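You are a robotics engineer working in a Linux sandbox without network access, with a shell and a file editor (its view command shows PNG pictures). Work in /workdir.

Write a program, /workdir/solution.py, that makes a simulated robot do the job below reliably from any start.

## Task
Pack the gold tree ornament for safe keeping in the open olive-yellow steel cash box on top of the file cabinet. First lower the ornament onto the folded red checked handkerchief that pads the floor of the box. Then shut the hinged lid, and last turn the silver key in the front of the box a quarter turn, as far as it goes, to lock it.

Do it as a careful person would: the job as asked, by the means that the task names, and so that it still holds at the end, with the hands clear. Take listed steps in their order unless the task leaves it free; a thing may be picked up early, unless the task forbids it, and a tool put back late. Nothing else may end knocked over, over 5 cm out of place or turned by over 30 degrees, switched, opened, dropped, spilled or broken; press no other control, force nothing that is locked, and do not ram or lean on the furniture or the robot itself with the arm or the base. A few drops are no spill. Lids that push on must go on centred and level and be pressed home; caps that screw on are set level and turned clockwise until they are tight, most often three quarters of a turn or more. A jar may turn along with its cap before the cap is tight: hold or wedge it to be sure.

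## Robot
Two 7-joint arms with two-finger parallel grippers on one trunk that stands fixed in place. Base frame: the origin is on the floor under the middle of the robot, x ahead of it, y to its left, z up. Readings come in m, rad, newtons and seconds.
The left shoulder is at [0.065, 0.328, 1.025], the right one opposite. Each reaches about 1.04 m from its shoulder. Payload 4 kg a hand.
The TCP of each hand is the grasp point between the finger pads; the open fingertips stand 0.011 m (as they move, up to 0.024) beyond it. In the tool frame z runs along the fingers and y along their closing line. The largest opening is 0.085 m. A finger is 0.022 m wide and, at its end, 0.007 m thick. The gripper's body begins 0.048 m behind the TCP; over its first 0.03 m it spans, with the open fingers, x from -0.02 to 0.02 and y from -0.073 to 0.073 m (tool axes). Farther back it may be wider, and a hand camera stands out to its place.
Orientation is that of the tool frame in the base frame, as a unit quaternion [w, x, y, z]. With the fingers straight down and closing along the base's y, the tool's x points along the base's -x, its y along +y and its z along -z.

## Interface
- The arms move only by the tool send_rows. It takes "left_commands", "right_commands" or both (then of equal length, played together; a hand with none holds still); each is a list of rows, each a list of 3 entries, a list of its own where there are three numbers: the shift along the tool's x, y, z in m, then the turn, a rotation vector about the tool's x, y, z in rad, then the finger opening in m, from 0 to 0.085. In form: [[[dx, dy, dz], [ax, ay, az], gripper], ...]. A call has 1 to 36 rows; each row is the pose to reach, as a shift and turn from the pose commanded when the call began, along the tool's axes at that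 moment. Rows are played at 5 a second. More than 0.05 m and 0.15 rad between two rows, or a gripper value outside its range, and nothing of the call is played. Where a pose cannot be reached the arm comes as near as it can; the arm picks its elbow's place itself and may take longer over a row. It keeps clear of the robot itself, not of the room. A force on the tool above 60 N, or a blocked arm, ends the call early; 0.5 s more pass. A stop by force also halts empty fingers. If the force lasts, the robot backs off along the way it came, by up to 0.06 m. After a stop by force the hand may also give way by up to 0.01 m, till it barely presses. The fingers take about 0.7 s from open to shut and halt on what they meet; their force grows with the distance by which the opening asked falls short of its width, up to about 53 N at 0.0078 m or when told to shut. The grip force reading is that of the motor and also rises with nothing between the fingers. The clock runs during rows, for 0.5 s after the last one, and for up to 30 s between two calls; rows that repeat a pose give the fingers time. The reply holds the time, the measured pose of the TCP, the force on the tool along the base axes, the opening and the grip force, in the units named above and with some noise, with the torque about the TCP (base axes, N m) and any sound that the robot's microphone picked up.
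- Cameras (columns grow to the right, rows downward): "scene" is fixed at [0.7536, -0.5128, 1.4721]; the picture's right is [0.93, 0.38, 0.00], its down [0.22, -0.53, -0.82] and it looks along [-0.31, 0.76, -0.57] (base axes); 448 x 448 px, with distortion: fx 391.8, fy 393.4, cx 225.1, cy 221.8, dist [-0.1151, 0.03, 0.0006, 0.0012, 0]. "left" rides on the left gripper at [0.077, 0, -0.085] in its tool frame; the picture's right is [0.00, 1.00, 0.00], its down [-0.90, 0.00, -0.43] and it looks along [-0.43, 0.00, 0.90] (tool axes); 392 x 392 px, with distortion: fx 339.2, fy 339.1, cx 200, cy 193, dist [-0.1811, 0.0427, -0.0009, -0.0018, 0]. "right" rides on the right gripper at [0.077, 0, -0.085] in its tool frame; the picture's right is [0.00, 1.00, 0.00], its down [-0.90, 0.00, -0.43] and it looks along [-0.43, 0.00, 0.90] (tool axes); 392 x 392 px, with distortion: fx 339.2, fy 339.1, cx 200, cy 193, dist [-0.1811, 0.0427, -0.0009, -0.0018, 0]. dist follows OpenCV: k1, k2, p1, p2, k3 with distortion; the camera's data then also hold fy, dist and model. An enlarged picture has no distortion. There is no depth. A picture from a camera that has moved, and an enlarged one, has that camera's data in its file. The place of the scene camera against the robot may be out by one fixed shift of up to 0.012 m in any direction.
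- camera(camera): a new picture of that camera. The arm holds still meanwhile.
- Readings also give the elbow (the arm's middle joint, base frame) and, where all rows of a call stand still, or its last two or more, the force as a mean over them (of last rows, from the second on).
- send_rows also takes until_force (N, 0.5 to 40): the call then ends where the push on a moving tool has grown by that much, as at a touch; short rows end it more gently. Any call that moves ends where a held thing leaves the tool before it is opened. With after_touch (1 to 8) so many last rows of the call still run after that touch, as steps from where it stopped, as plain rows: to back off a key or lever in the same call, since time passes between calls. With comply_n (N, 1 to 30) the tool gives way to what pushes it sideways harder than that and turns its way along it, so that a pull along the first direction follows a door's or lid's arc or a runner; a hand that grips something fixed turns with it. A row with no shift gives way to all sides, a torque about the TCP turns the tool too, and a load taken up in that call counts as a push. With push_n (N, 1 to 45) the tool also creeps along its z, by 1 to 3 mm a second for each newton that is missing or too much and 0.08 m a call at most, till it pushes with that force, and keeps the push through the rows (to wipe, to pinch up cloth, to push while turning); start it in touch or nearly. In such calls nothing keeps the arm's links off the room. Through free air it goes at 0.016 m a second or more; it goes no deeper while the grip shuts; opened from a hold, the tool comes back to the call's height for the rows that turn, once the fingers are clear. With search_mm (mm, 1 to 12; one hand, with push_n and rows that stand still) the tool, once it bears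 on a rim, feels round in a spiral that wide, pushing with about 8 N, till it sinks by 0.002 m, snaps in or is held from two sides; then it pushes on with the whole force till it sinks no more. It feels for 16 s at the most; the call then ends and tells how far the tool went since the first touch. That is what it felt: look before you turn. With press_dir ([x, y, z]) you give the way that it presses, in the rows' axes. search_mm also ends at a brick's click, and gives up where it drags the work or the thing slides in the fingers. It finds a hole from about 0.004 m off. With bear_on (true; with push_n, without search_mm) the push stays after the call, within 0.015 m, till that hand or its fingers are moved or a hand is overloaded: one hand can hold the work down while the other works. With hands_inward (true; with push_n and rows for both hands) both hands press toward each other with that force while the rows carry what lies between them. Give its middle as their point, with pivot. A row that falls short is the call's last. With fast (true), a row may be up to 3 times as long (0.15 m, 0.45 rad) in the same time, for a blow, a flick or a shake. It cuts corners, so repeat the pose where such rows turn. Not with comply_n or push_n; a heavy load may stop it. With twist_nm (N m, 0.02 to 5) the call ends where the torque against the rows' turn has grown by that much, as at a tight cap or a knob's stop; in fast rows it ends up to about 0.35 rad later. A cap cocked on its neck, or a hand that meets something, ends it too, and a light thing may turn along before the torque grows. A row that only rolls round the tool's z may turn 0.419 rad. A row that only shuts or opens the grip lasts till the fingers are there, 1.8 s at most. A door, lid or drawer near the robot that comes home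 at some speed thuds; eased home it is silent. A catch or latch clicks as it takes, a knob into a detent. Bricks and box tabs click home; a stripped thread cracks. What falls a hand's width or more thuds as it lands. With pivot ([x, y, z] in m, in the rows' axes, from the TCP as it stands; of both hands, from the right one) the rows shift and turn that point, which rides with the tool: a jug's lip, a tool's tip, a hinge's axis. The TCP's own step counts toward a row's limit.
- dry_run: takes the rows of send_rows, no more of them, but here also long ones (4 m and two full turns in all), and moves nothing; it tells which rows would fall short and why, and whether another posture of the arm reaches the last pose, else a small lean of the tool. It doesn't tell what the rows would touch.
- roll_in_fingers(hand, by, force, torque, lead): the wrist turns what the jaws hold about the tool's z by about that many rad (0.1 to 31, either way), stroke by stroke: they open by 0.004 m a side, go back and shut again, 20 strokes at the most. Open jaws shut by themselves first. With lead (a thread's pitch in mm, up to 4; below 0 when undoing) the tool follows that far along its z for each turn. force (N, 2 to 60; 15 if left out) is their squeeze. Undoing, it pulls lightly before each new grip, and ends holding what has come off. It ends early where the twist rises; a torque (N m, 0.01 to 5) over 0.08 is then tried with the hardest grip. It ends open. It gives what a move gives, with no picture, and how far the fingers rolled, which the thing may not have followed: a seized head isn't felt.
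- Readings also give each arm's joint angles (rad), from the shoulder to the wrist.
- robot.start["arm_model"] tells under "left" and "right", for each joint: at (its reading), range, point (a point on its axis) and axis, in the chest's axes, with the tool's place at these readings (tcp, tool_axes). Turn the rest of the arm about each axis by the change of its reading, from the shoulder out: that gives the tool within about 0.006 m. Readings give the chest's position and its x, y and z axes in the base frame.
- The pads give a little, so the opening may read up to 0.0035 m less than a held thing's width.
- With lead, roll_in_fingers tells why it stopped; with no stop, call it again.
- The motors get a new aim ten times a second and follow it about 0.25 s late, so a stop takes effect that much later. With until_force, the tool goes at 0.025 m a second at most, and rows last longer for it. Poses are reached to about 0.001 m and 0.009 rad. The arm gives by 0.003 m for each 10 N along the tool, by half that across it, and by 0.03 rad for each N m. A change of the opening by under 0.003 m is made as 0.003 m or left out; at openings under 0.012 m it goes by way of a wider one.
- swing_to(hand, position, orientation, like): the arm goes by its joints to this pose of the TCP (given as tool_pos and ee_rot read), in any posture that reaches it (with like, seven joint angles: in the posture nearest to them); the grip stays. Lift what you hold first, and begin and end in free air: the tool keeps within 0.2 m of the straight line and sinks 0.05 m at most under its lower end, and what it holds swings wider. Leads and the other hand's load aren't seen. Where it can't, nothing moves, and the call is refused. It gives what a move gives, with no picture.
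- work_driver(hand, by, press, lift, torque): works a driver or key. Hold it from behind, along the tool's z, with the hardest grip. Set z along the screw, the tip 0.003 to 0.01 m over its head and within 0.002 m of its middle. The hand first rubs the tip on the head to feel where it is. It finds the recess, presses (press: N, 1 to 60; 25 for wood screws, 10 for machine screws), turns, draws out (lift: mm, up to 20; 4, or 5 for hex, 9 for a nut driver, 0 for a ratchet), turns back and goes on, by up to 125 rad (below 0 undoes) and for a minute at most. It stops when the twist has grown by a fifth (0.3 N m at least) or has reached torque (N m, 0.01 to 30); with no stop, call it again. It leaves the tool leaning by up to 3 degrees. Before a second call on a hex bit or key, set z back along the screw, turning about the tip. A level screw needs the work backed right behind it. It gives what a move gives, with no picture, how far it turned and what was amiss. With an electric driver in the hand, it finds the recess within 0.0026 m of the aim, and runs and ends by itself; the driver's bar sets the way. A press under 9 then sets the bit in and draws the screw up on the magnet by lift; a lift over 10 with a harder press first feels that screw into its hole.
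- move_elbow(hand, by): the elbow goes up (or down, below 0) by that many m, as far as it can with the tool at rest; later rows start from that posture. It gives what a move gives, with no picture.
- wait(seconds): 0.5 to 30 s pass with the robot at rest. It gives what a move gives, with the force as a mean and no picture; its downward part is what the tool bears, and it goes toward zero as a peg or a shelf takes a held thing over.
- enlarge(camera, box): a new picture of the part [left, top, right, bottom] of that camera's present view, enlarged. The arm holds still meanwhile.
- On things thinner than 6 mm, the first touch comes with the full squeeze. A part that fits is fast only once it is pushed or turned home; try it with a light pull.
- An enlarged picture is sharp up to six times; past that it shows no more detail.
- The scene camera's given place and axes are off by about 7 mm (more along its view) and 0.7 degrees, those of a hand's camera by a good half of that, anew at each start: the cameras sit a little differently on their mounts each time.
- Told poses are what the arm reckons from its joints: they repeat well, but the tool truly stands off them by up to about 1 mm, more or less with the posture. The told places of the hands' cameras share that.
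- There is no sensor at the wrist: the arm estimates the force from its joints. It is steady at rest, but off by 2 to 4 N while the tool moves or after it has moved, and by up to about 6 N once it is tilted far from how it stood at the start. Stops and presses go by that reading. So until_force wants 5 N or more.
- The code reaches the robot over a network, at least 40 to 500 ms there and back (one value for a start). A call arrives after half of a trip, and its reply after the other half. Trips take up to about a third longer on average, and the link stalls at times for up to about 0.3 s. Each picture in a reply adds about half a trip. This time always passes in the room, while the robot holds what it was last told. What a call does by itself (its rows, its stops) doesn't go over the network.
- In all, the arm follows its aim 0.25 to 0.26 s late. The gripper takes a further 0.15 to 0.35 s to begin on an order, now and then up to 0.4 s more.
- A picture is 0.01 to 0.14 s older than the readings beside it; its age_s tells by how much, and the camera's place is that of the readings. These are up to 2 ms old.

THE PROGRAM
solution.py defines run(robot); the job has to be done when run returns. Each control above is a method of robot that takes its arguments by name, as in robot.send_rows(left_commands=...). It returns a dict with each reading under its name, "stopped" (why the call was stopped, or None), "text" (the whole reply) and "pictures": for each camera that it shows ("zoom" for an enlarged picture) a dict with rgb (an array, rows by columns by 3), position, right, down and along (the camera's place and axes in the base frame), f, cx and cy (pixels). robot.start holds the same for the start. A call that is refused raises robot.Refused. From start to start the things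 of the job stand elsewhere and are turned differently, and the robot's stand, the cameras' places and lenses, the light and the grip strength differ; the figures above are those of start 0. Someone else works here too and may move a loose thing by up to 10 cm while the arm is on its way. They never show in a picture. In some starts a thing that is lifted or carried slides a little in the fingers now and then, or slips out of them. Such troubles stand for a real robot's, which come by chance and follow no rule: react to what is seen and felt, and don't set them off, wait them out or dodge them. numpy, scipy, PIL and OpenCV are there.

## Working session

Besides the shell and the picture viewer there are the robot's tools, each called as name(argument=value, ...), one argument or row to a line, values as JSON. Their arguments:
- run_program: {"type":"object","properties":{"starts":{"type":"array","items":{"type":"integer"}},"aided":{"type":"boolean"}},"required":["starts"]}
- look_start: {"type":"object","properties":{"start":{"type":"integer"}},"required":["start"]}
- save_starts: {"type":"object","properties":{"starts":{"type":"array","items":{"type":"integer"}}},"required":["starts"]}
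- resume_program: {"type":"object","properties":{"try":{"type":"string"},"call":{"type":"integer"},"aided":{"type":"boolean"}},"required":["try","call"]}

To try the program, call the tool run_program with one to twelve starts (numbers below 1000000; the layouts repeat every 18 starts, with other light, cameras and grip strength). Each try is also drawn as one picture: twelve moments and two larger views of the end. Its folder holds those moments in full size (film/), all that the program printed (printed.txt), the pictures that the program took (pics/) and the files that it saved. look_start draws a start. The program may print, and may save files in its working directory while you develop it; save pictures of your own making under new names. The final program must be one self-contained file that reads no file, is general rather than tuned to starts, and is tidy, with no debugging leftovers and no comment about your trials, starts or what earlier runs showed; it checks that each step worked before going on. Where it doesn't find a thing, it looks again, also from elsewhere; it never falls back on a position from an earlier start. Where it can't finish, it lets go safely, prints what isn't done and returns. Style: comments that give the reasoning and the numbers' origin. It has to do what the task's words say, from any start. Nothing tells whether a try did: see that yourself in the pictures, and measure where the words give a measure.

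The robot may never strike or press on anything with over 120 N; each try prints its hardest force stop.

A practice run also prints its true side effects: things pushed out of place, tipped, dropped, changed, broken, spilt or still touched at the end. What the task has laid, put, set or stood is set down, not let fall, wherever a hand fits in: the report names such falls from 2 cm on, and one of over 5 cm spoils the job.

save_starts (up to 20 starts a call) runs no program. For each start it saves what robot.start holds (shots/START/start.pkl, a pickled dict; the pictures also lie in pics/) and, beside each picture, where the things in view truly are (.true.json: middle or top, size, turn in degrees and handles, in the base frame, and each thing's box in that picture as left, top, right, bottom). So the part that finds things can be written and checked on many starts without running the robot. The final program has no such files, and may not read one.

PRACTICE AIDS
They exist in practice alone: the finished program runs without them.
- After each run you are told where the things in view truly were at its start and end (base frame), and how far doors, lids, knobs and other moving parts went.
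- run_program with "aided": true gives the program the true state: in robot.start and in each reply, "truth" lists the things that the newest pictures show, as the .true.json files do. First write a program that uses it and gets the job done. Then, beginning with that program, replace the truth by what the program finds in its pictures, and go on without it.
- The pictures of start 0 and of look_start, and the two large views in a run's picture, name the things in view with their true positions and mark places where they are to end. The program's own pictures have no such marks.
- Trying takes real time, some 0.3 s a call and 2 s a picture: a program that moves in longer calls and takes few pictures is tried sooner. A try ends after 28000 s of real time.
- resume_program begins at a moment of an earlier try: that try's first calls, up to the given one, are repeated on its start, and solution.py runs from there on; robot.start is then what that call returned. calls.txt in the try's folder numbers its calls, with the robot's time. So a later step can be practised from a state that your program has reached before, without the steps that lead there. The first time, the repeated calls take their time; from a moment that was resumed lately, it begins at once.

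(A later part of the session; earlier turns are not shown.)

```bash
cd /workdir; cat dev/t11.py; cat dev/ld.py; ls dev shots runs; cat runs/009_start5/log.txt | cut -c1-260 | head -40
```

```text
exec(open('dev/ld.py').read()); exec(open('src/d_job.py').read())
import time,json
sys.path.insert(0,'dev'); from kin import things
class R: pass
def job_for(i):
    r=R(); r.start=pickle.load(open(f'shots/{i}/start.pkl','rb')); j=Job(r); T=things(i)
    o=np.array(T['cash box lid']['pivot'])-turn(45*DEG*Z)@HINGE; j.box=Box(*o,45*DEG,105*DEG)
    j.tray=Tray(j.box.at([0.11,-0.21,0]),45*DEG); j.cloth=np.array([0,0,CLOTH_TOP]); return j
if __name__=='__main__':
  for i in map(int,sys.argv[1:]):
    j=job_for(i); j.arm=j.arms['left']
    for dx,dy in ((0,0),(0.056,-0.028),(0.056,0.028),(-0.056,0.028),(-0.056,-0.028),(0.05,0),(-0.05,0)):
        j.ball=j.box.at([0.11+dx,-0.21+dy,0.037]); L=[]; j.log=lambda *a:L.append(a[1:3]); t=time.time(); p=j.plan(FULL_GRASPS,j.rest())
        if not p or p[0][0]<0.7: j.plan(NIPS,j.box.at([0.11,-0.21,0.037]))
        print(i,(dx,dy),*[(l[0],round(float(l[1][0]),2),l[1][1]) if l[0] else None for l in L],'%.1fs'%(time.time()-t),flush=True)
import pickle,glob,sys,numpy as np,cv2
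np.set_printoptions(precision=4,suppress=True,linewidth=200)
for _f in ('a_geometry','b_vision','c_arm'): exec(open(f'/workdir/src/{_f}.py').read())
def load(f,mount=None):
    p=pickle.load(open(f,'rb')); v=View(p['camera'],p,p['mount'] if mount is None else mount,p['tool']); v.rgb=p['rgb']; v.p=p; v.truth=p['truth']; v.name=f
    return v
def true_box(v):
    t=v.truth['cash box lid']; piv=np.array(t['pivot']); o=piv-turn(45*DEG*Z)@HINGE
    return Box(*o,45*DEG,t['now']*DEG)
dev:
base.py
build.sh
e1.py
ex.sh
fit0.py
grid.py
hook.py
kin.py
ld.py
lib.py
m.png
m002.npy
mont.py
ortho.py
ov_left_0.png
ov_left_1.png
ov_right_0.png
ov_right_1.png
ov_scene_0.png
ov_scene_1.png
overview.py
src_old
t1.py
t10.py
t11.py
t12.py
t13.py
t2.py
t3.py
t4.py
t5.py
t6.py
t7.py
t8.py
t9.py
viz.py

runs:
002_start0
003_start10
004_start10
005_start0
006_start0
007_start0
007_start11
007_start5
008_start5
009_start0
009_start11
009_start5

shots:
0
1
10
11
12
13
14
15
16
17
2
3
4
5
6
7
8
9
   pic 00_scene
   pic 01_right
   pic 02_left
start (0.818 0.841 0.637) 0.000 ERR hinge [2.3, -3.6, -2.2] yaw 0.02 lid 0.38
   pic 03_scene
   send_ r t2 F [0.1, -0.1, 0.1] T [0.01, 0.02, 0.01] w 0.0852 0 q [0.7,0.2,-0.0,1.3,0.0,1.6,2.5] ez 1.44
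      TRUE ball [0.67,0.034,0.77] tilt 0 hinge [0.508,0.168,0.803] [-0.71,0.71] lid 105.0 key 90.0
   swing r t9 F [0.2, 0.1, 1.8] T [0.22, 0.17, -0.14] w 0.0852 0 q [-0.6,-0.2,0.0,1.5,0.0,1.7,0.1] ez 1.44
   send_ l t10 F [1.1, -1.6, -0.2] T [0.14, 0.17, -0.01] w 0.0852 0 q [-0.5,0.2,-1.0,1.5,0.2,1.6,2.7] ez 1.44
   REFUSED swing_to it found no way there; nothing moved
TROUBLE the left arm can't swing into place
   send_ l t12 F [1.0, -1.6, -0.2] T [0.15, 0.16, -0.02] w 0.0852 0 q [-0.5,0.2,-1.0,1.5,0.2,1.6,2.7] ez 1.44
   send_ l t14 F [0.0, -2.5, 0.2] T [0.28, -0.01, -0.19] w 0.0852 0 q [-0.5,0.2,-1.0,1.3,0.2,1.8,2.7] ez 1.44
   pic 04_scene
   send_ l t15 F [0.1, -2.6, 0.3] T [0.29, 0.0, -0.19] w 0.0852 0 q [-0.5,0.2,-1.0,1.3,0.2,1.8,2.7] ez 1.44
   swing l t23 F [2.0, -1.7, 2.9] T [0.09, 0.47, 0.0] w 0.0852 0 q [-0.6,-0.2,-0.0,1.5,-0.0,1.7,0.1] ez 1.44
   send_ r t24 F [0.5, -1.3, 1.1] T [0.3, 0.16, -0.1] w 0.0852 0 q [-0.6,-0.2,0.0,1.5,0.0,1.7,0.1] ez 1.44
   REFUSED swing_to it found no way there; nothing moved
TROUBLE the right arm can't swing into place
   send_ r t26 F [0.5, -1.5, 1.1] T [0.32, 0.17, -0.07] w 0.0852 0 q [-0.6,-0.2,0.0,1.5,0.0,1.7,0.1] ez 1.44
   send_ r t28 F [0.4, 1.4, 0.6] T [-0.14, 0.13, -0.2] w 0.0852 0 q [-0.5,-0.1,0.0,1.3,0.0,1.9,0.1] ez 1.44
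   pic 05_scene
   send_ r t29 F [0.6, 1.4, 0.3] T [-0.16, 0.1, -0.18] w 0.0852 0 q [-0.5,-0.1,0.0,1.3,0.0,1.9,0.1] ez 1.44
   swing r t30 F [0.7, 0.4, 1.3] T [-0.13, 0.2, 0.06] w 0.0852 0 q [-0.5,-0.2,0.0,1.5,0.0,1.7,0.1] ez 1.44
   send_ l t31 F [1.9, -1.7, 2.9] T [0.09, 0.45, 0.0] w 0.0852 0 q [-0.6,-0.2,-0.0,1.5,-0.0,1.7,0.1] ez 1.44
   REFUSED swing_to it found no way there; nothing moved
TROUBLE the left arm can't swing into place
   send_ l t33 F [1.9, -1.7, 2.8] T [0.1, 0.46, 0.0] w 0.0852 0 q [-0.6,-0.2,-0.0,1.5,-0.0,1.7,0.1] ez 1.44
   send_ l t35 F [1.1, -2.2, -1.4] T [0.35, 0.17, -0.09] w 0.0852 0 q [-0.6,-0.2,-0.0,1.3,-0.0,1.9,0.1] ez 1.44
   pic 06_scene
   send_ l t36 F [1.1, -2.2, -1.3] T [0.34, 0.17, -0.09] w 0.0852 0 q [-0.6,-0.2,-0.0,1.3,-0.0,1.9,0.1] ez 1.44
   swing l t37 F [0.9, 0.3, 3.6] T [-0.04, 0.12, 0.07] w 0.0852 0 q [-0.6,-0.2,-0.0,1.6,-0.0,1.7,0.1] ez 1.44
   send_ r t38 F [0.7, 0.6, 1.1] T [-0.16, 0.19, 0.06] w 0.0852 0 q [-0.5,-0.2,0.0,1.5,0.0,1.7,0.1] ez 1.44
   REFUSED swing_to it found no way there; nothing moved
TROUBLE the right arm can't swing into place
   send_ r t40 F [0.8, 0.5, 1.2] T [-0.14, 0.19, 0.05] w 0.0852 0 q [-0.5,-0.2,0.0,1.5,0.0,1.7,0.1] ez 1.44
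   send_ r t42 F [0.4, -0.8, 0.7] T [0.15, 0.12, -0.19] w 0.0852 0 q [-0.5,-0.1,0.0,1.3,0.0,1.9,0.1] ez 1.44
   pic 07_scene
   send_ r t43 F [0.5, -0.8, 0.6] T [0.13, 0.11, -0.22] w 0.0852 0 q [-0.5,-0.1,0.0,1.3,0.0,1.9,0.1] ez 1.44
   swing r t45 F [1.9, -1.0, 0.3] T [0.25, 0.3, 0.0] w 0.0852 0 q [-0.5,-0.2,0.0,1.5,0.0,1.7,0.1] ez 1.44
```

```bash
cd /workdir; cat runs/009_start0/log.txt | cut -c1-230 | tail -n 120
```

```text
survey [0.0004 -0.0044 0.0008 0.0009 0.0130 -0.0023] ERR hinge [0.4, 0.6, -1.7] yaw 0.22 lid 0.39
   send_ l t37 F [1.3, 2.0, 0.3] T [-0.37, 0.08, -0.12] w 0.0851 0 q [-2.7,-0.6,-3.0,1.5,-2.8,-0.4,2.5] ez 1.36
   pic 08_left
   send_ l t40 F [-1.4, 4.8, 1.3] T [-0.44, 0.16, -0.44] w 0.0851 0 q [-2.3,-1.2,-2.5,0.7,-2.8,-1.2,1.6] ez 1.18
   pic 09_left
ball [0.8171 0.1115 0.7704] ERR [-1.9, -0.5, 0.4]
ball [0.8172 0.1111 0.7731] ERR [-1.8, -0.9, 3.1]
   pic 10_scene
shares (0.779 0.577 0.623) 0.000
refit ERR hinge [-0.0, 1.7, -1.8] yaw -0.67 lid 0.35
tray tray [0.8191 0.1130] 45
ball [0.8172 0.1114 0.7721] ERR [-1.8, -0.6, 2.1]
plans 5 (1.000 (20 15 0 2 29 30)) (0.975 (30 0 0 2 44 15))
   send_ l t47 F [3.1, 4.7, 0.3] T [-0.89, 0.45, 0.11] w 0.0724 0 q [-2.7,-1.1,-3.0,0.5,-3.0,-1.3,2.5] ez 1.21
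   pic 11_left
ball [0.8181 0.1119 0.7675] ERR [-0.9, -0.1, -2.5]
   send_ l t51 F [2.4, 0.3, -0.4] T [-0.15, 0.23, 0.29] w 0.0724 0 q [-2.7,-1.2,-3.0,0.5,-3.0,-1.2,2.5] ez 1.16
   pic 12_left
ball [0.8172 0.1118 0.7686] ERR [-1.8, -0.2, -1.4]
   send_ l t54 F [-1.2, 3.0, -1.2] T [-0.35, -0.23, 0.14] w 0.0724 0 q [-2.8,-1.3,-3.0,0.4,-3.0,-1.1,2.5] ez 1.12
   pic 13_left
ball [0.8168 0.1119 0.7702] ERR [-2.2, -0.1, 0.2]
ball [0.8175 0.1118 0.7709] ERR [-1.5, -0.2, 0.9]
   send_ l t57 F [-0.8, 2.3, -0.2] T [-0.37, -0.17, 0.13] w 0.0609 21 q [-2.8,-1.3,-3.0,0.4,-3.0,-1.2,2.5] ez 1.12
      TRUE ball [0.819,0.111,0.77] tilt 1 hinge [0.656,0.246,0.803] [-0.71,0.71] lid 105.0 key 90.0
   send_ l t60 F [1.9, 3.6, -0.6] T [-0.5, 0.24, 0.01] w 0.0609 21 q [-2.8,-1.3,-3.0,0.3,-3.0,-1.3,2.5] ez 1.15
      TRUE ball [0.819,0.112,0.844] tilt 1 hinge [0.656,0.246,0.803] [-0.71,0.71] lid 105.0 key 90.0
   pic 14_left
   pic 15_scene
shares (0.000 0.496) 0.003
refit ERR hinge [0.6, 0.9, -1.9] yaw -0.04 lid -0.29
   send_ l t66 F [0.7, 2.1, 1.5] T [-0.27, 0.16, 0.03] w 0.0609 26 q [-2.6,-0.7,-2.9,1.7,-3.0,-0.6,2.4] ez 1.35
      TRUE ball [0.596,0.177,0.845] tilt 1 hinge [0.656,0.246,0.803] [-0.71,0.71] lid 105.0 key 90.0
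   pic 16_left
   pic 17_scene
shares (0.233 0.866) 0.000
refit ERR hinge [0.1, 1.6, -2.0] yaw 0.41 lid 0.37
ball [0.5963 0.1770 0.8404] ERR [0.3, -0.0, -4.6]
held [0.0004 0.0000 0.0064] [0.0000 0.0000 0.0020]
   send_ l t68 F [1.5, 2.4, 0.9] T [-0.25, 0.24, -0.03] w 0.0609 27 q [-2.6,-0.7,-2.9,1.7,-3.0,-0.6,2.4] ez 1.35
      TRUE ball [0.595,0.181,0.845] tilt 1 hinge [0.656,0.246,0.803] [-0.71,0.71] lid 105.0 key 90.0
   send_ l t71 F [1.0, 1.9, 1.7] T [-0.13, 0.29, 0.11] w 0.0605 24 q [-2.6,-0.8,-2.9,1.7,-3.0,-0.4,2.4] ez 1.32
      TRUE ball [0.595,0.18,0.787] tilt 4 hinge [0.656,0.246,0.803] [-0.71,0.71] lid 105.0 key 90.0
   send_ l t74 F [0.4, 2.0, 3.2] T [-0.08, 0.26, 0.18] w 0.0605 24 q [-2.6,-0.8,-2.9,1.7,-3.0,-0.4,2.4] ez 1.32 stopped in row 9 (left hand): the force on the tool changed by as much as was asked; the commanded pose now li
      TRUE ball [0.596,0.18,0.775] tilt 4 hinge [0.656,0.246,0.803] [-0.71,0.71] lid 105.0 key 90.0
lowered [0.0010 -0.0004 -0.0022]
   send_ l t76 F [0.7, 1.6, 1.5] T [-0.09, 0.23, 0.16] w 0.0721 0 q [-2.6,-0.8,-2.9,1.7,-3.0,-0.4,2.4] ez 1.32
      TRUE ball [0.596,0.179,0.775] tilt 0 hinge [0.656,0.246,0.803] [-0.71,0.71] lid 105.0 key 90.0
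   send_ l t78 F [0.0, 1.8, 0.2] T [-0.33, 0.05, 0.14] w 0.0721 0 q [-2.6,-0.7,-2.9,1.7,-2.9,-0.5,2.3] ez 1.35
   dry left hand would fall short: row 1 (row 1: joint 3, 5 at its end (1 is at the shoulder); short by 0.044 m and 0.122 rad; another posture of the arm rea
   dry left hand would fall short: row 1 (row 1: joint 3, 5, 7 at its end (1 is at the shoulder); short by 0.086 m and 0.332 rad; another posture of the arm 
   send_ l t82 F [0.9, 2.8, 1.7] T [-0.14, 0.2, 0.06] w 0.0847 0 q [-2.6,-0.2,-2.9,1.7,-3.1,-0.8,2.8] ez 1.43
   pic 18_left
shares (1.108) 0.000
refit ERR hinge [-0.7, 0.9, -2.2] yaw 0.35 lid -1.46
ball [0.5947 0.1777 0.7638] ERR [-1.3, -1.3, -11.2]
   send_ l t84 F [0.3, 2.8, 0.3] T [-0.26, 0.17, -0.07] w 0.0847 0 q [-2.6,-0.2,-2.9,1.5,-3.1,-1.0,2.8] ez 1.44
   swing l t97 F [1.4, 2.2, 0.7] T [-0.28, -0.01, 0.34] w 0.0847 0 q [-0.6,-0.2,-0.0,1.5,-0.0,1.7,0.1] ez 1.44
   send_ r t98 F [0.7, -1.2, 1.4] T [0.19, -0.05, -0.05] w 0.0851 0 q [-0.6,-0.2,0.0,1.5,-0.0,1.7,0.1] ez 1.44
   swing r t104 F [-0.1, -0.6, 1.5] T [0.16, 0.13, 0.2] w 0.0851 0 q [1.4,1.0,0.5,0.5,0.5,1.6,-1.4] ez 1.26
   send_ r t106 F [1.1, -1.2, 1.3] T [0.03, 0.22, 0.26] w 0.0851 0 q [1.4,1.0,0.5,0.5,0.5,1.6,-1.4] ez 1.26
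   pic 19_right
   send_ r t112 F [0.7, -0.8, -0.1] T [-0.06, 0.11, 0.51] w 0.0851 0 q [0.3,0.4,-0.8,2.1,2.1,0.7,-2.2] ez 1.42
   pic 20_right
   send_ r t117 F [0.2, 0.3, -0.8] T [-0.05, -0.09, 0.29] w 0.0851 0 q [0.1,1.0,-1.4,1.0,0.8,1.2,0.3] ez 1.27
   pic 21_right
   pic 22_scene
shares (0.929 0.900 0.784 0.827) 0.000
survey [-0.0008 0.0006 -0.0028 0.0001 -0.0042 -0.0052] ERR hinge [0.7, 1.4, -1.2] yaw 0.25 lid 0.15
   send_ r t120 F [-0.2, -0.5, 0.4] T [-0.07, -0.09, 0.41] w 0.0851 0 q [0.1,0.4,-0.8,1.7,0.8,0.4,-0.6] ez 1.41
   pic 23_right
   pic 24_scene
shares (0.794 0.832) 0.000
refit ERR hinge [0.4, 1.7, -0.9] yaw 0.50 lid -0.25
lid plans (0.533 0.599 -1.000 0.533)
   send_ r t124 F [-0.1, -0.5, 1.0] T [-0.26, 0.15, 0.48] w 0.0683 0 q [0.5,1.0,-0.7,0.8,0.8,0.8,-0.4] ez 1.26
   send_ r t127 F [-0.4, -2.0, -0.1] T [0.17, -0.09, 0.42] w 0.0683 0 q [0.6,1.1,-0.7,0.6,0.8,0.8,-0.3] ez 1.22
   send_ r t129 F [1.8, -1.9, 0.7] T [0.25, -0.27, 0.14] w 0.0500 16 q [0.6,1.1,-0.7,0.6,0.8,0.8,-0.3] ez 1.22
      TRUE ball [0.596,0.179,0.775] tilt 0 hinge [0.656,0.247,0.803] [-0.71,0.71] lid 105.0 key 90.0
   send_ r t135 F [2.2, 2.4, -1.6] T [0.08, -0.03, 0.45] w 0.0500 16 q [1.1,0.7,0.5,2.0,0.8,-0.4,-0.9] ez 1.34
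      TRUE ball [0.59,0.174,0.775] tilt 0 hinge [0.65,0.241,0.803] [-0.71,0.7] lid 4.7 key 90.0
   send_ r t138 F [4.0, 2.1, -0.1] T [-0.07, 0.08, 0.37] w 0.0500 16 q [1.1,0.8,0.5,2.0,0.7,-0.5,-0.8] ez 1.33 heard: click stopped in row 9 (right hand): the force on the tool changed by as much as was asked; the commanded pose n
      TRUE ball [0.59,0.173,0.775] tilt 0 hinge [0.65,0.241,0.803] [-0.71,0.7] lid -0.0 key 90.0
home [0.0018 0.0027 0.0125]
   send_ r t140 F [1.1, -1.1, 0.0] T [0.05, 0.04, 0.45] w 0.0675 0 q [1.1,0.7,0.5,2.0,0.7,-0.5,-0.9] ez 1.33
   send_ r t142 F [1.4, 0.0, 0.2] T [-0.14, 0.29, 0.46] w 0.0675 0 q [1.1,0.6,0.6,2.1,0.8,-0.4,-0.8] ez 1.37
   send_ r t145 F [1.6, -2.2, 0.3] T [0.07, 0.04, 0.48] w 0.0851 0 q [0.2,0.4,-0.7,1.8,1.1,0.3,-0.9] ez 1.41
   pic 25_right
   pic 26_scene
shares (0.946 0.826) 0.000
refit ERR hinge [-0.3, 1.8, -0.8] yaw 0.70 lid 1.48
   send_ r t148 F [2.7, -1.3, -1.0] T [0.21, 0.1, 0.54] w 0.0851 0 q [0.2,0.4,-0.8,1.8,1.0,0.3,-0.9] ez 1.41
   pic 27_right
   pic 28_scene
shares (0.948 0.837) 0.000
refit ERR hinge [-0.4, 1.9, -0.7] yaw 0.71 lid 1.32
key plans (0.095 0.323 0.543 0.755 0.957 1 0.959)
   send_ r t153 F [0.6, 0.1, 0.2] T [-0.28, 0.02, 0.48] w 0.0403 0 q [1.2,0.9,0.7,2.2,0.5,-0.9,-0.7] ez 1.30
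   send_ r t156 F [-0.6, -0.3, 0.5] T [-0.04, -0.13, 0.29] w 0.0403 0 q [1.2,1.0,0.6,2.1,0.4,-0.8,-0.7] ez 1.26
   send_ r t158 F [3.0, -2.3, 0.7] T [0.03, 0.15, 0.64] w 0.0220 53 q [1.2,1.0,0.6,2.1,0.4,-0.8,-0.7] ez 1.26
   send_ r t163 F [1.4, -1.8, 0.8] T [0.04, 0.1, -0.2] w 0.0220 53 q [1.8,1.4,1.0,2.0,-0.2,-0.4,-0.3] ez 1.11
      TRUE ball [0.589,0.173,0.775] tilt 0 hinge [0.649,0.241,0.803] [-0.71,0.7] lid -0.0 key 45.3
   send_ r t166 F [0.3, -0.8, 0.2] T [0.03, 0.13, 0.44] w 0.0403 0 q [1.8,1.4,1.0,2.0,-0.2,-0.4,-0.3] ez 1.11
   send_ r t170 F [0.5, -1.2, 0.8] T [-0.08, 0.11, 0.36] w 0.0403 0 q [1.7,1.1,0.6,2.1,-0.9,-0.6,0.6] ez 1.23
key plans (0.062 0.291 0.517 0.738 0.950 1 0.990)
   send_ r t175 F [0.7, -0.4, -2.2] T [0.18, -0.14, 0.71] w 0.0255 0 q [-0.2,1.2,-0.7,2.0,1.0,-0.5,-0.6] ez 1.20
   send_ r t178 F [0.7, -1.6, -1.6] T [0.23, 0.07, 0.68] w 0.0255 0 q [-0.1,1.2,-0.7,1.9,0.9,-0.5,-0.6] ez 1.18
   send_ r t180 F [-0.3, -2.9, 1.7] T [0.06, 0.39, 0.93] w 0.0028 48 q [-0.1,1.2,-0.7,1.9,0.9,-0.5,-0.6] ez 1.18
      TRUE ball [0.589,0.174,0.775] tilt 0 hinge [0.649,0.241,0.803] [-0.71,0.71] lid -0.0 key 45.1
   send_ r t184 F [-1.5, -3.2, 3.6] T [0.55, 0.43, 0.17] w 0.0032 49 q [0.7,0.9,-0.0,2.1,0.0,-0.7,0.0] ez 1.30 heard: click
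      TRUE ball [0.59,0.174,0.775] tilt 0 hinge [0.65,0.241,0.803] [-0.71,0.7] lid -0.0 key -0.0
   send_ r t188 F [1.3, -0.7, -0.5] T [0.07, -0.04, 0.45] w 0.0248 0 q [0.7,0.9,-0.0,2.1,0.0,-0.7,0.0] ez 1.30
      TRUE ball [0.59,0.174,0.775] tilt 0 hinge [0.65,0.241,0.803] [-0.71,0.7] lid -0.0 key 0.0
   send_ r t190 F [2.0, -1.2, -0.6] T [0.17, 0.05, 0.65] w 0.0248 0 q [0.7,0.7,-0.0,2.3,-0.0,-0.7,0.1] ez 1.34
clicks 1
   send_ r t192 F [1.4, 0.3, -1.2] T [-0.17, 0.14, 0.48] w 0.0847 0 q [0.6,0.3,-0.1,1.8,0.0,0.2,0.0] ez 1.42
   pic 29_right
   pic 30_scene
shares (0.948 0.874) 0.000
refit ERR hinge [-0.3, 2.3, -0.7] yaw 0.41 lid 1.23
```

```bash
cd /workdir; head -22 runs/009_start0/log.txt | cut -c1-230; echo; grep -v TRUE runs/009_start11/log.txt | cut -c1-230 | head -70; cat dev/kin.py
```

```text
   pic 00_scene
   pic 01_right
   pic 02_left
start (0.826 0.918 0.842) 0.000 ERR hinge [5.2, -0.8, 0.7] yaw -0.09 lid 0.74
   pic 03_scene
   send_ r t2 F [0.1, 0.0, 0.1] T [0.0, 0.01, -0.04] w 0.0851 0 q [0.6,0.2,-0.1,1.3,0.0,1.6,2.5] ez 1.44
      TRUE ball [0.819,0.112,0.77] tilt 0 hinge [0.656,0.246,0.803] [-0.71,0.71] lid 105.0 key 90.0
   swing r t10 F [-1.4, -0.6, 0.5] T [0.24, -0.29, 0.07] w 0.0851 0 q [-0.6,-0.2,0.0,1.5,-0.0,1.7,0.1] ez 1.44
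   send_ l t11 F [1.3, 0.3, 0.8] T [-0.1, 0.14, 0.01] w 0.0851 0 q [2.0,-0.5,1.1,1.4,0.5,1.9,2.4] ez 1.40
   swing l t21 F [0.0, -1.6, 3.1] T [0.43, 0.49, 0.15] w 0.0851 0 q [-1.4,0.2,-0.7,2.0,-1.1,1.2,2.1] ez 1.44
   send_ l t22 F [-0.4, -0.7, 3.9] T [0.3, 0.3, 0.27] w 0.0851 0 q [-1.3,0.2,-0.7,2.1,-1.1,1.1,2.2] ez 1.44
   pic 04_left
   send_ l t29 F [0.4, 4.3, 2.8] T [-0.55, 0.38, -0.49] w 0.0851 0 q [-1.6,-0.6,-2.5,1.8,-2.3,-1.1,1.1] ez 1.38
   pic 05_left
   send_ l t32 F [0.3, 2.9, 1.5] T [-0.69, 0.03, -0.09] w 0.0851 0 q [-2.2,-0.7,-2.6,1.0,-2.9,-1.5,1.6] ez 1.36
   pic 06_left
   pic 07_scene
shares (0.647 0.884 0.708 0.862) 0.000
survey [0.0004 -0.0044 0.0008 0.0009 0.0130 -0.0023] ERR hinge [0.4, 0.6, -1.7] yaw 0.22 lid 0.39
   send_ l t37 F [1.3, 2.0, 0.3] T [-0.37, 0.08, -0.12] w 0.0851 0 q [-2.7,-0.6,-3.0,1.5,-2.8,-0.4,2.5] ez 1.36
   pic 08_left
   send_ l t40 F [-1.4, 4.8, 1.3] T [-0.44, 0.16, -0.44] w 0.0851 0 q [-2.3,-1.2,-2.5,0.7,-2.8,-1.2,1.6] ez 1.18

   pic 00_scene
   pic 01_right
   pic 02_left
start (0.960 0.929 0.958) 0.000 ERR hinge [3.2, 2.7, -3.3] yaw 0.07 lid 0.04
   pic 03_scene
   send_ r t2 F [0.0, 0.1, 0.1] T [-0.01, -0.01, -0.01] w 0.0852 0 q [0.6,0.2,-0.0,1.2,0.0,1.8,2.5] ez 1.44
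   swing r t9 F [0.1, 0.4, 0.1] T [0.09, -0.12, -0.02] w 0.0852 0 q [-0.6,-0.2,0.0,1.5,-0.0,1.7,0.1] ez 1.44
   send_ l t10 F [0.1, 0.7, -1.4] T [-0.16, -0.03, 0.07] w 0.0852 0 q [2.3,-0.3,1.6,1.4,0.3,1.7,2.5] ez 1.43
   swing l t20 F [0.2, -0.9, 1.4] T [0.03, 0.2, 0.16] w 0.0852 0 q [-0.9,0.3,-0.6,1.7,-0.8,0.9,1.6] ez 1.43
   send_ l t21 F [0.3, 0.7, 1.3] T [0.02, 0.26, 0.07] w 0.0852 0 q [-0.9,0.3,-0.6,1.7,-0.8,0.9,1.6] ez 1.43
   pic 04_left
   send_ l t26 F [0.4, 2.1, 1.7] T [-0.27, 0.31, -0.2] w 0.0852 0 q [0.6,0.6,-0.7,1.7,-1.8,-1.6,0.9] ez 1.37
   pic 05_left
   send_ l t29 F [-1.6, -0.4, 1.2] T [-0.13, -0.17, -0.08] w 0.0852 0 q [0.4,0.8,-0.6,0.7,-2.1,-1.8,1.4] ez 1.31
   pic 06_left
   pic 07_scene
shares (0.682 0.869 0.759 0.935) 0.000
survey [0.0018 -0.0011 0.0000 0.0014 -0.0004 0.0004] ERR hinge [-1.3, 0.6, -1.6] yaw 0.25 lid 0.12
   send_ l t33 F [0.1, 2.4, 1.3] T [-0.31, 0.12, -0.2] w 0.0852 0 q [0.0,0.9,-0.8,1.1,-1.8,-0.9,2.1] ez 1.28
   pic 08_left
   send_ l t35 F [-1.5, 3.0, 1.3] T [-0.36, -0.06, -0.18] w 0.0852 0 q [0.4,1.1,-0.5,0.8,-1.7,-1.3,1.4] ez 1.21
   pic 09_left
ball [0.8935 0.1194 0.7703] ERR [-3.5, -0.6, 0.3]
ball [0.8940 0.1187 0.7711] ERR [-3.0, -1.3, 1.1]
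   pic 10_scene
shares (0.667 0.581 0.890) 0.000
refit ERR hinge [-2.2, 0.8, -1.8] yaw -0.58 lid 0.57
tray tray [0.8955 0.1194] 45
ball [0.8939 0.1191 0.7706] ERR [-3.1, -0.9, 0.6]
plans 3 (0.915 (40 30 -5 12 16 -43)) (0.842 (30 45 -5 12 1 -28))
   dry left hand would fall short: row 4, 5 (row 4: joint 7 at its end (1 is at the shoulder); short by 0.02 m and 0.087 rad; another posture of the arm reac
   dry left hand would fall short: row 2, 3, 4, 5 (row 2: joint 7 at its end (1 is at the shoulder); short by 0.08 m and 0.0 rad; another posture of the arm 
   send_ l t41 F [0.5, -0.4, -0.2] T [0.0, 0.08, 0.19] w 0.0724 0 q [0.4,1.2,-0.6,0.6,-1.8,-1.2,1.7] ez 1.16
   pic 11_left
ball [0.8943 0.1192 0.7695] ERR [-2.7, -0.8, -0.5]
   send_ l t45 F [0.3, 1.8, 2.9] T [-0.28, 0.26, 0.02] w 0.0724 0 q [0.4,1.4,-0.6,0.5,-1.8,-1.2,1.8] ez 1.10
   pic 12_left
ball [0.8963 0.1204 0.7663] ERR [-0.7, 0.4, -3.7]
   send_ l t48 F [-0.6, 0.5, 1.8] T [-0.08, 0.12, 0.12] w 0.0724 0 q [0.4,1.6,-0.7,0.1,-1.8,-1.2,2.0] ez 1.02
   pic 13_left
ball [0.8957 0.1194 0.7674] ERR [-1.3, -0.6, -2.6]
ball [0.8956 0.1196 0.7675] ERR [-1.4, -0.4, -2.5]
   send_ l t51 F [-0.4, 0.4, 1.9] T [-0.08, 0.18, 0.13] w 0.0608 25 q [0.4,1.6,-0.7,0.1,-1.8,-1.2,2.0] ez 1.02
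   send_ l t53 F [-0.6, 2.2, 0.1] T [-0.26, -0.15, -0.18] w 0.0608 25 q [0.4,1.5,-0.7,0.0,-1.8,-1.3,2.1] ez 1.06
   pic 14_left
   pic 15_scene
shares (0.150 0.688) 0.001
refit ERR hinge [-0.6, -1.2, -1.8] yaw -0.41 lid 0.45
   send_ l t59 F [-0.1, 1.6, 0.1] T [-0.08, 0.07, 0.01] w 0.0616 26 q [-0.3,0.8,-0.6,1.9,-1.1,-0.2,1.6] ez 1.32
   pic 16_left
   pic 17_scene
shares (0.822 0.962) 0.000
refit ERR hinge [-2.7, 0.5, -2.3] yaw 0.05 lid 0.53
ball [0.6702 0.1892 0.8464] ERR [-1.8, 0.2, -1.6]
held [0.0007 0.0000 0.0032] [0.0000 0.0000 0.0020]
   send_ l t61 F [-0.7, 0.7, 0.6] T [-0.02, -0.04, 0.06] w 0.0616 27 q [-0.3,0.8,-0.6,1.9,-1.1,-0.2,1.6] ez 1.32
   send_ l t64 F [1.0, 1.2, -0.5] T [-0.12, 0.07, 0.13] w 0.0616 27 q [-0.4,1.0,-0.8,1.9,-0.8,-0.4,1.5] ez 1.25
   send_ l t66 F [-0.8, 1.3, 2.1] T [-0.14, 0.03, 0.07] w 0.0616 27 q [-0.4,1.1,-0.8,1.9,-0.8,-0.4,1.5] ez 1.23 stopped in row 7 (left hand): the force on the tool changed by as much as was asked; the commanded pose now li
lowered [0.0011 0.0001 0.0004]
   send_ l t69 F [-0.4, 1.2, 1.6] T [-0.16, 0.04, 0.05] w 0.0728 0 q [-0.4,1.1,-0.8,1.9,-0.8,-0.4,1.5] ez 1.23
   send_ l t71 F [1.4, 2.3, 2.2] T [-0.11, 0.24, -0.15] w 0.0728 0 q [-0.5,0.9,-0.8,2.0,-0.9,-0.4,1.5] ez 1.29
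   send_ l t74 F [-0.9, 1.3, 1.5] T [-0.19, 0.0, -0.11] w 0.0852 0 q [1.0,0.3,0.9,1.9,-0.6,0.6,0.5] ez 1.43
   pic 18_left
shares (0.936) 0.000
refit ERR hinge [-2.1, 1.4, -2.7] yaw 0.20 lid -0.38
ball [0.6721 0.1865 0.7649] ERR [-0.9, -0.5, -10.1]
   send_ l t76 F [0.3, 0.8, 1.2] T [-0.04, 0.09, -0.02] w 0.0852 0 q [1.1,0.2,1.1,1.7,-0.4,0.8,0.4] ez 1.43
   swing l t81 F [-1.7, 2.0, 0.2] T [-0.25, -0.23, 0.02] w 0.0852 0 q [-0.6,-0.2,0.0,1.5,-0.0,1.7,0.1] ez 1.44
   send_ r t82 F [0.6, -0.4, 1.0] T [0.16, -0.08, -0.02] w 0.0852 0 q [-0.6,-0.2,0.0,1.5,-0.0,1.7,0.1] ez 1.44
   swing r t88 F [1.7, 0.6, -1.4] T [-0.14, -0.33, -0.33] w 0.0852 0 q [1.4,0.7,0.5,1.0,0.5,1.1,-1.2] ez 1.34
from base import *
import json
class Arm:
    def __init__(s,start,h):
        m=start['arm_model'][h]; C=np.array(start['chest axes']).T; c=np.array(start['chest position'])
        s.q0=np.array(m['at']); s.lim=np.array(m['range'])
        s.pt=np.array(m['point'])@C.T+c; s.ax=np.array([unit(a) for a in m['axis']])@C.T
        s.p0=C@m['tcp']+c; s.R0=Rot.from_matrix(C@np.array(m['tool_axes']).T).as_matrix()
        s.K=np.array([[[0,-a[2],a[1]],[a[2],0,-a[0]],[-a[1],a[0],0]] for a in s.ax]); s.K2=s.K@s.K
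    def fk(s,q):
        d=q-s.q0; Rs=np.eye(3)+np.sin(d)[:,None,None]*s.K+(1-np.cos(d))[:,None,None]*s.K2
        R=np.eye(3); t=np.zeros(3); P=np.empty((7,3)); A=np.empty((7,3))
        for i in range(7):
            P[i]=R@s.pt[i]+t; A[i]=R@s.ax[i]; R=R@Rs[i]; t=P[i]-R@s.pt[i]
        return R@s.p0+t,R@s.R0,P,A
    def ik(s,p,R,q,n=30):
        q=q.copy()
        for _ in range(n):
            p1,R1,P,A=s.fk(q); e=np.r_[p-p1,0.3*cv2.Rodrigues(R@R1.T)[0].ravel()]
            if np.linalg.norm(e)<3e-4: return q,True
            J=np.vstack([np.cross(A,p1-P).T,0.3*A.T])
            m=np.minimum(q-s.lim[:,0],s.lim[:,1]-q); w=np.clip(m/0.3,0.05,1)
            dq=w*(J.T@np.linalg.solve((J*w)@J.T+1e-4*np.eye(6),e))
            q=np.clip(q+dq*min(1,0.3/np.abs(dq).max()),s.lim[:,0],s.lim[:,1])
        return q,False
def lean(az,tilt):
    a,t=np.radians([az,tilt]); return frame([np.sin(t)*np.cos(a),np.sin(t)*np.sin(a),-np.cos(t)],np.array([np.sin(a),-np.cos(a),0]))
def things(i):
    T={}
    for cam in ['scene','left','right']:
        for t in json.load(open(f'shots/{i}/pics/000_{cam}.true.json'))['things']: T.setdefault(t['name'],t)
    return T
def start(i): return pickle.load(open(f'shots/{i}/start.pkl','rb'))
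u=unit([1,1,0]); v=np.cross(Z,u); B=np.column_stack([u,v,Z])
```

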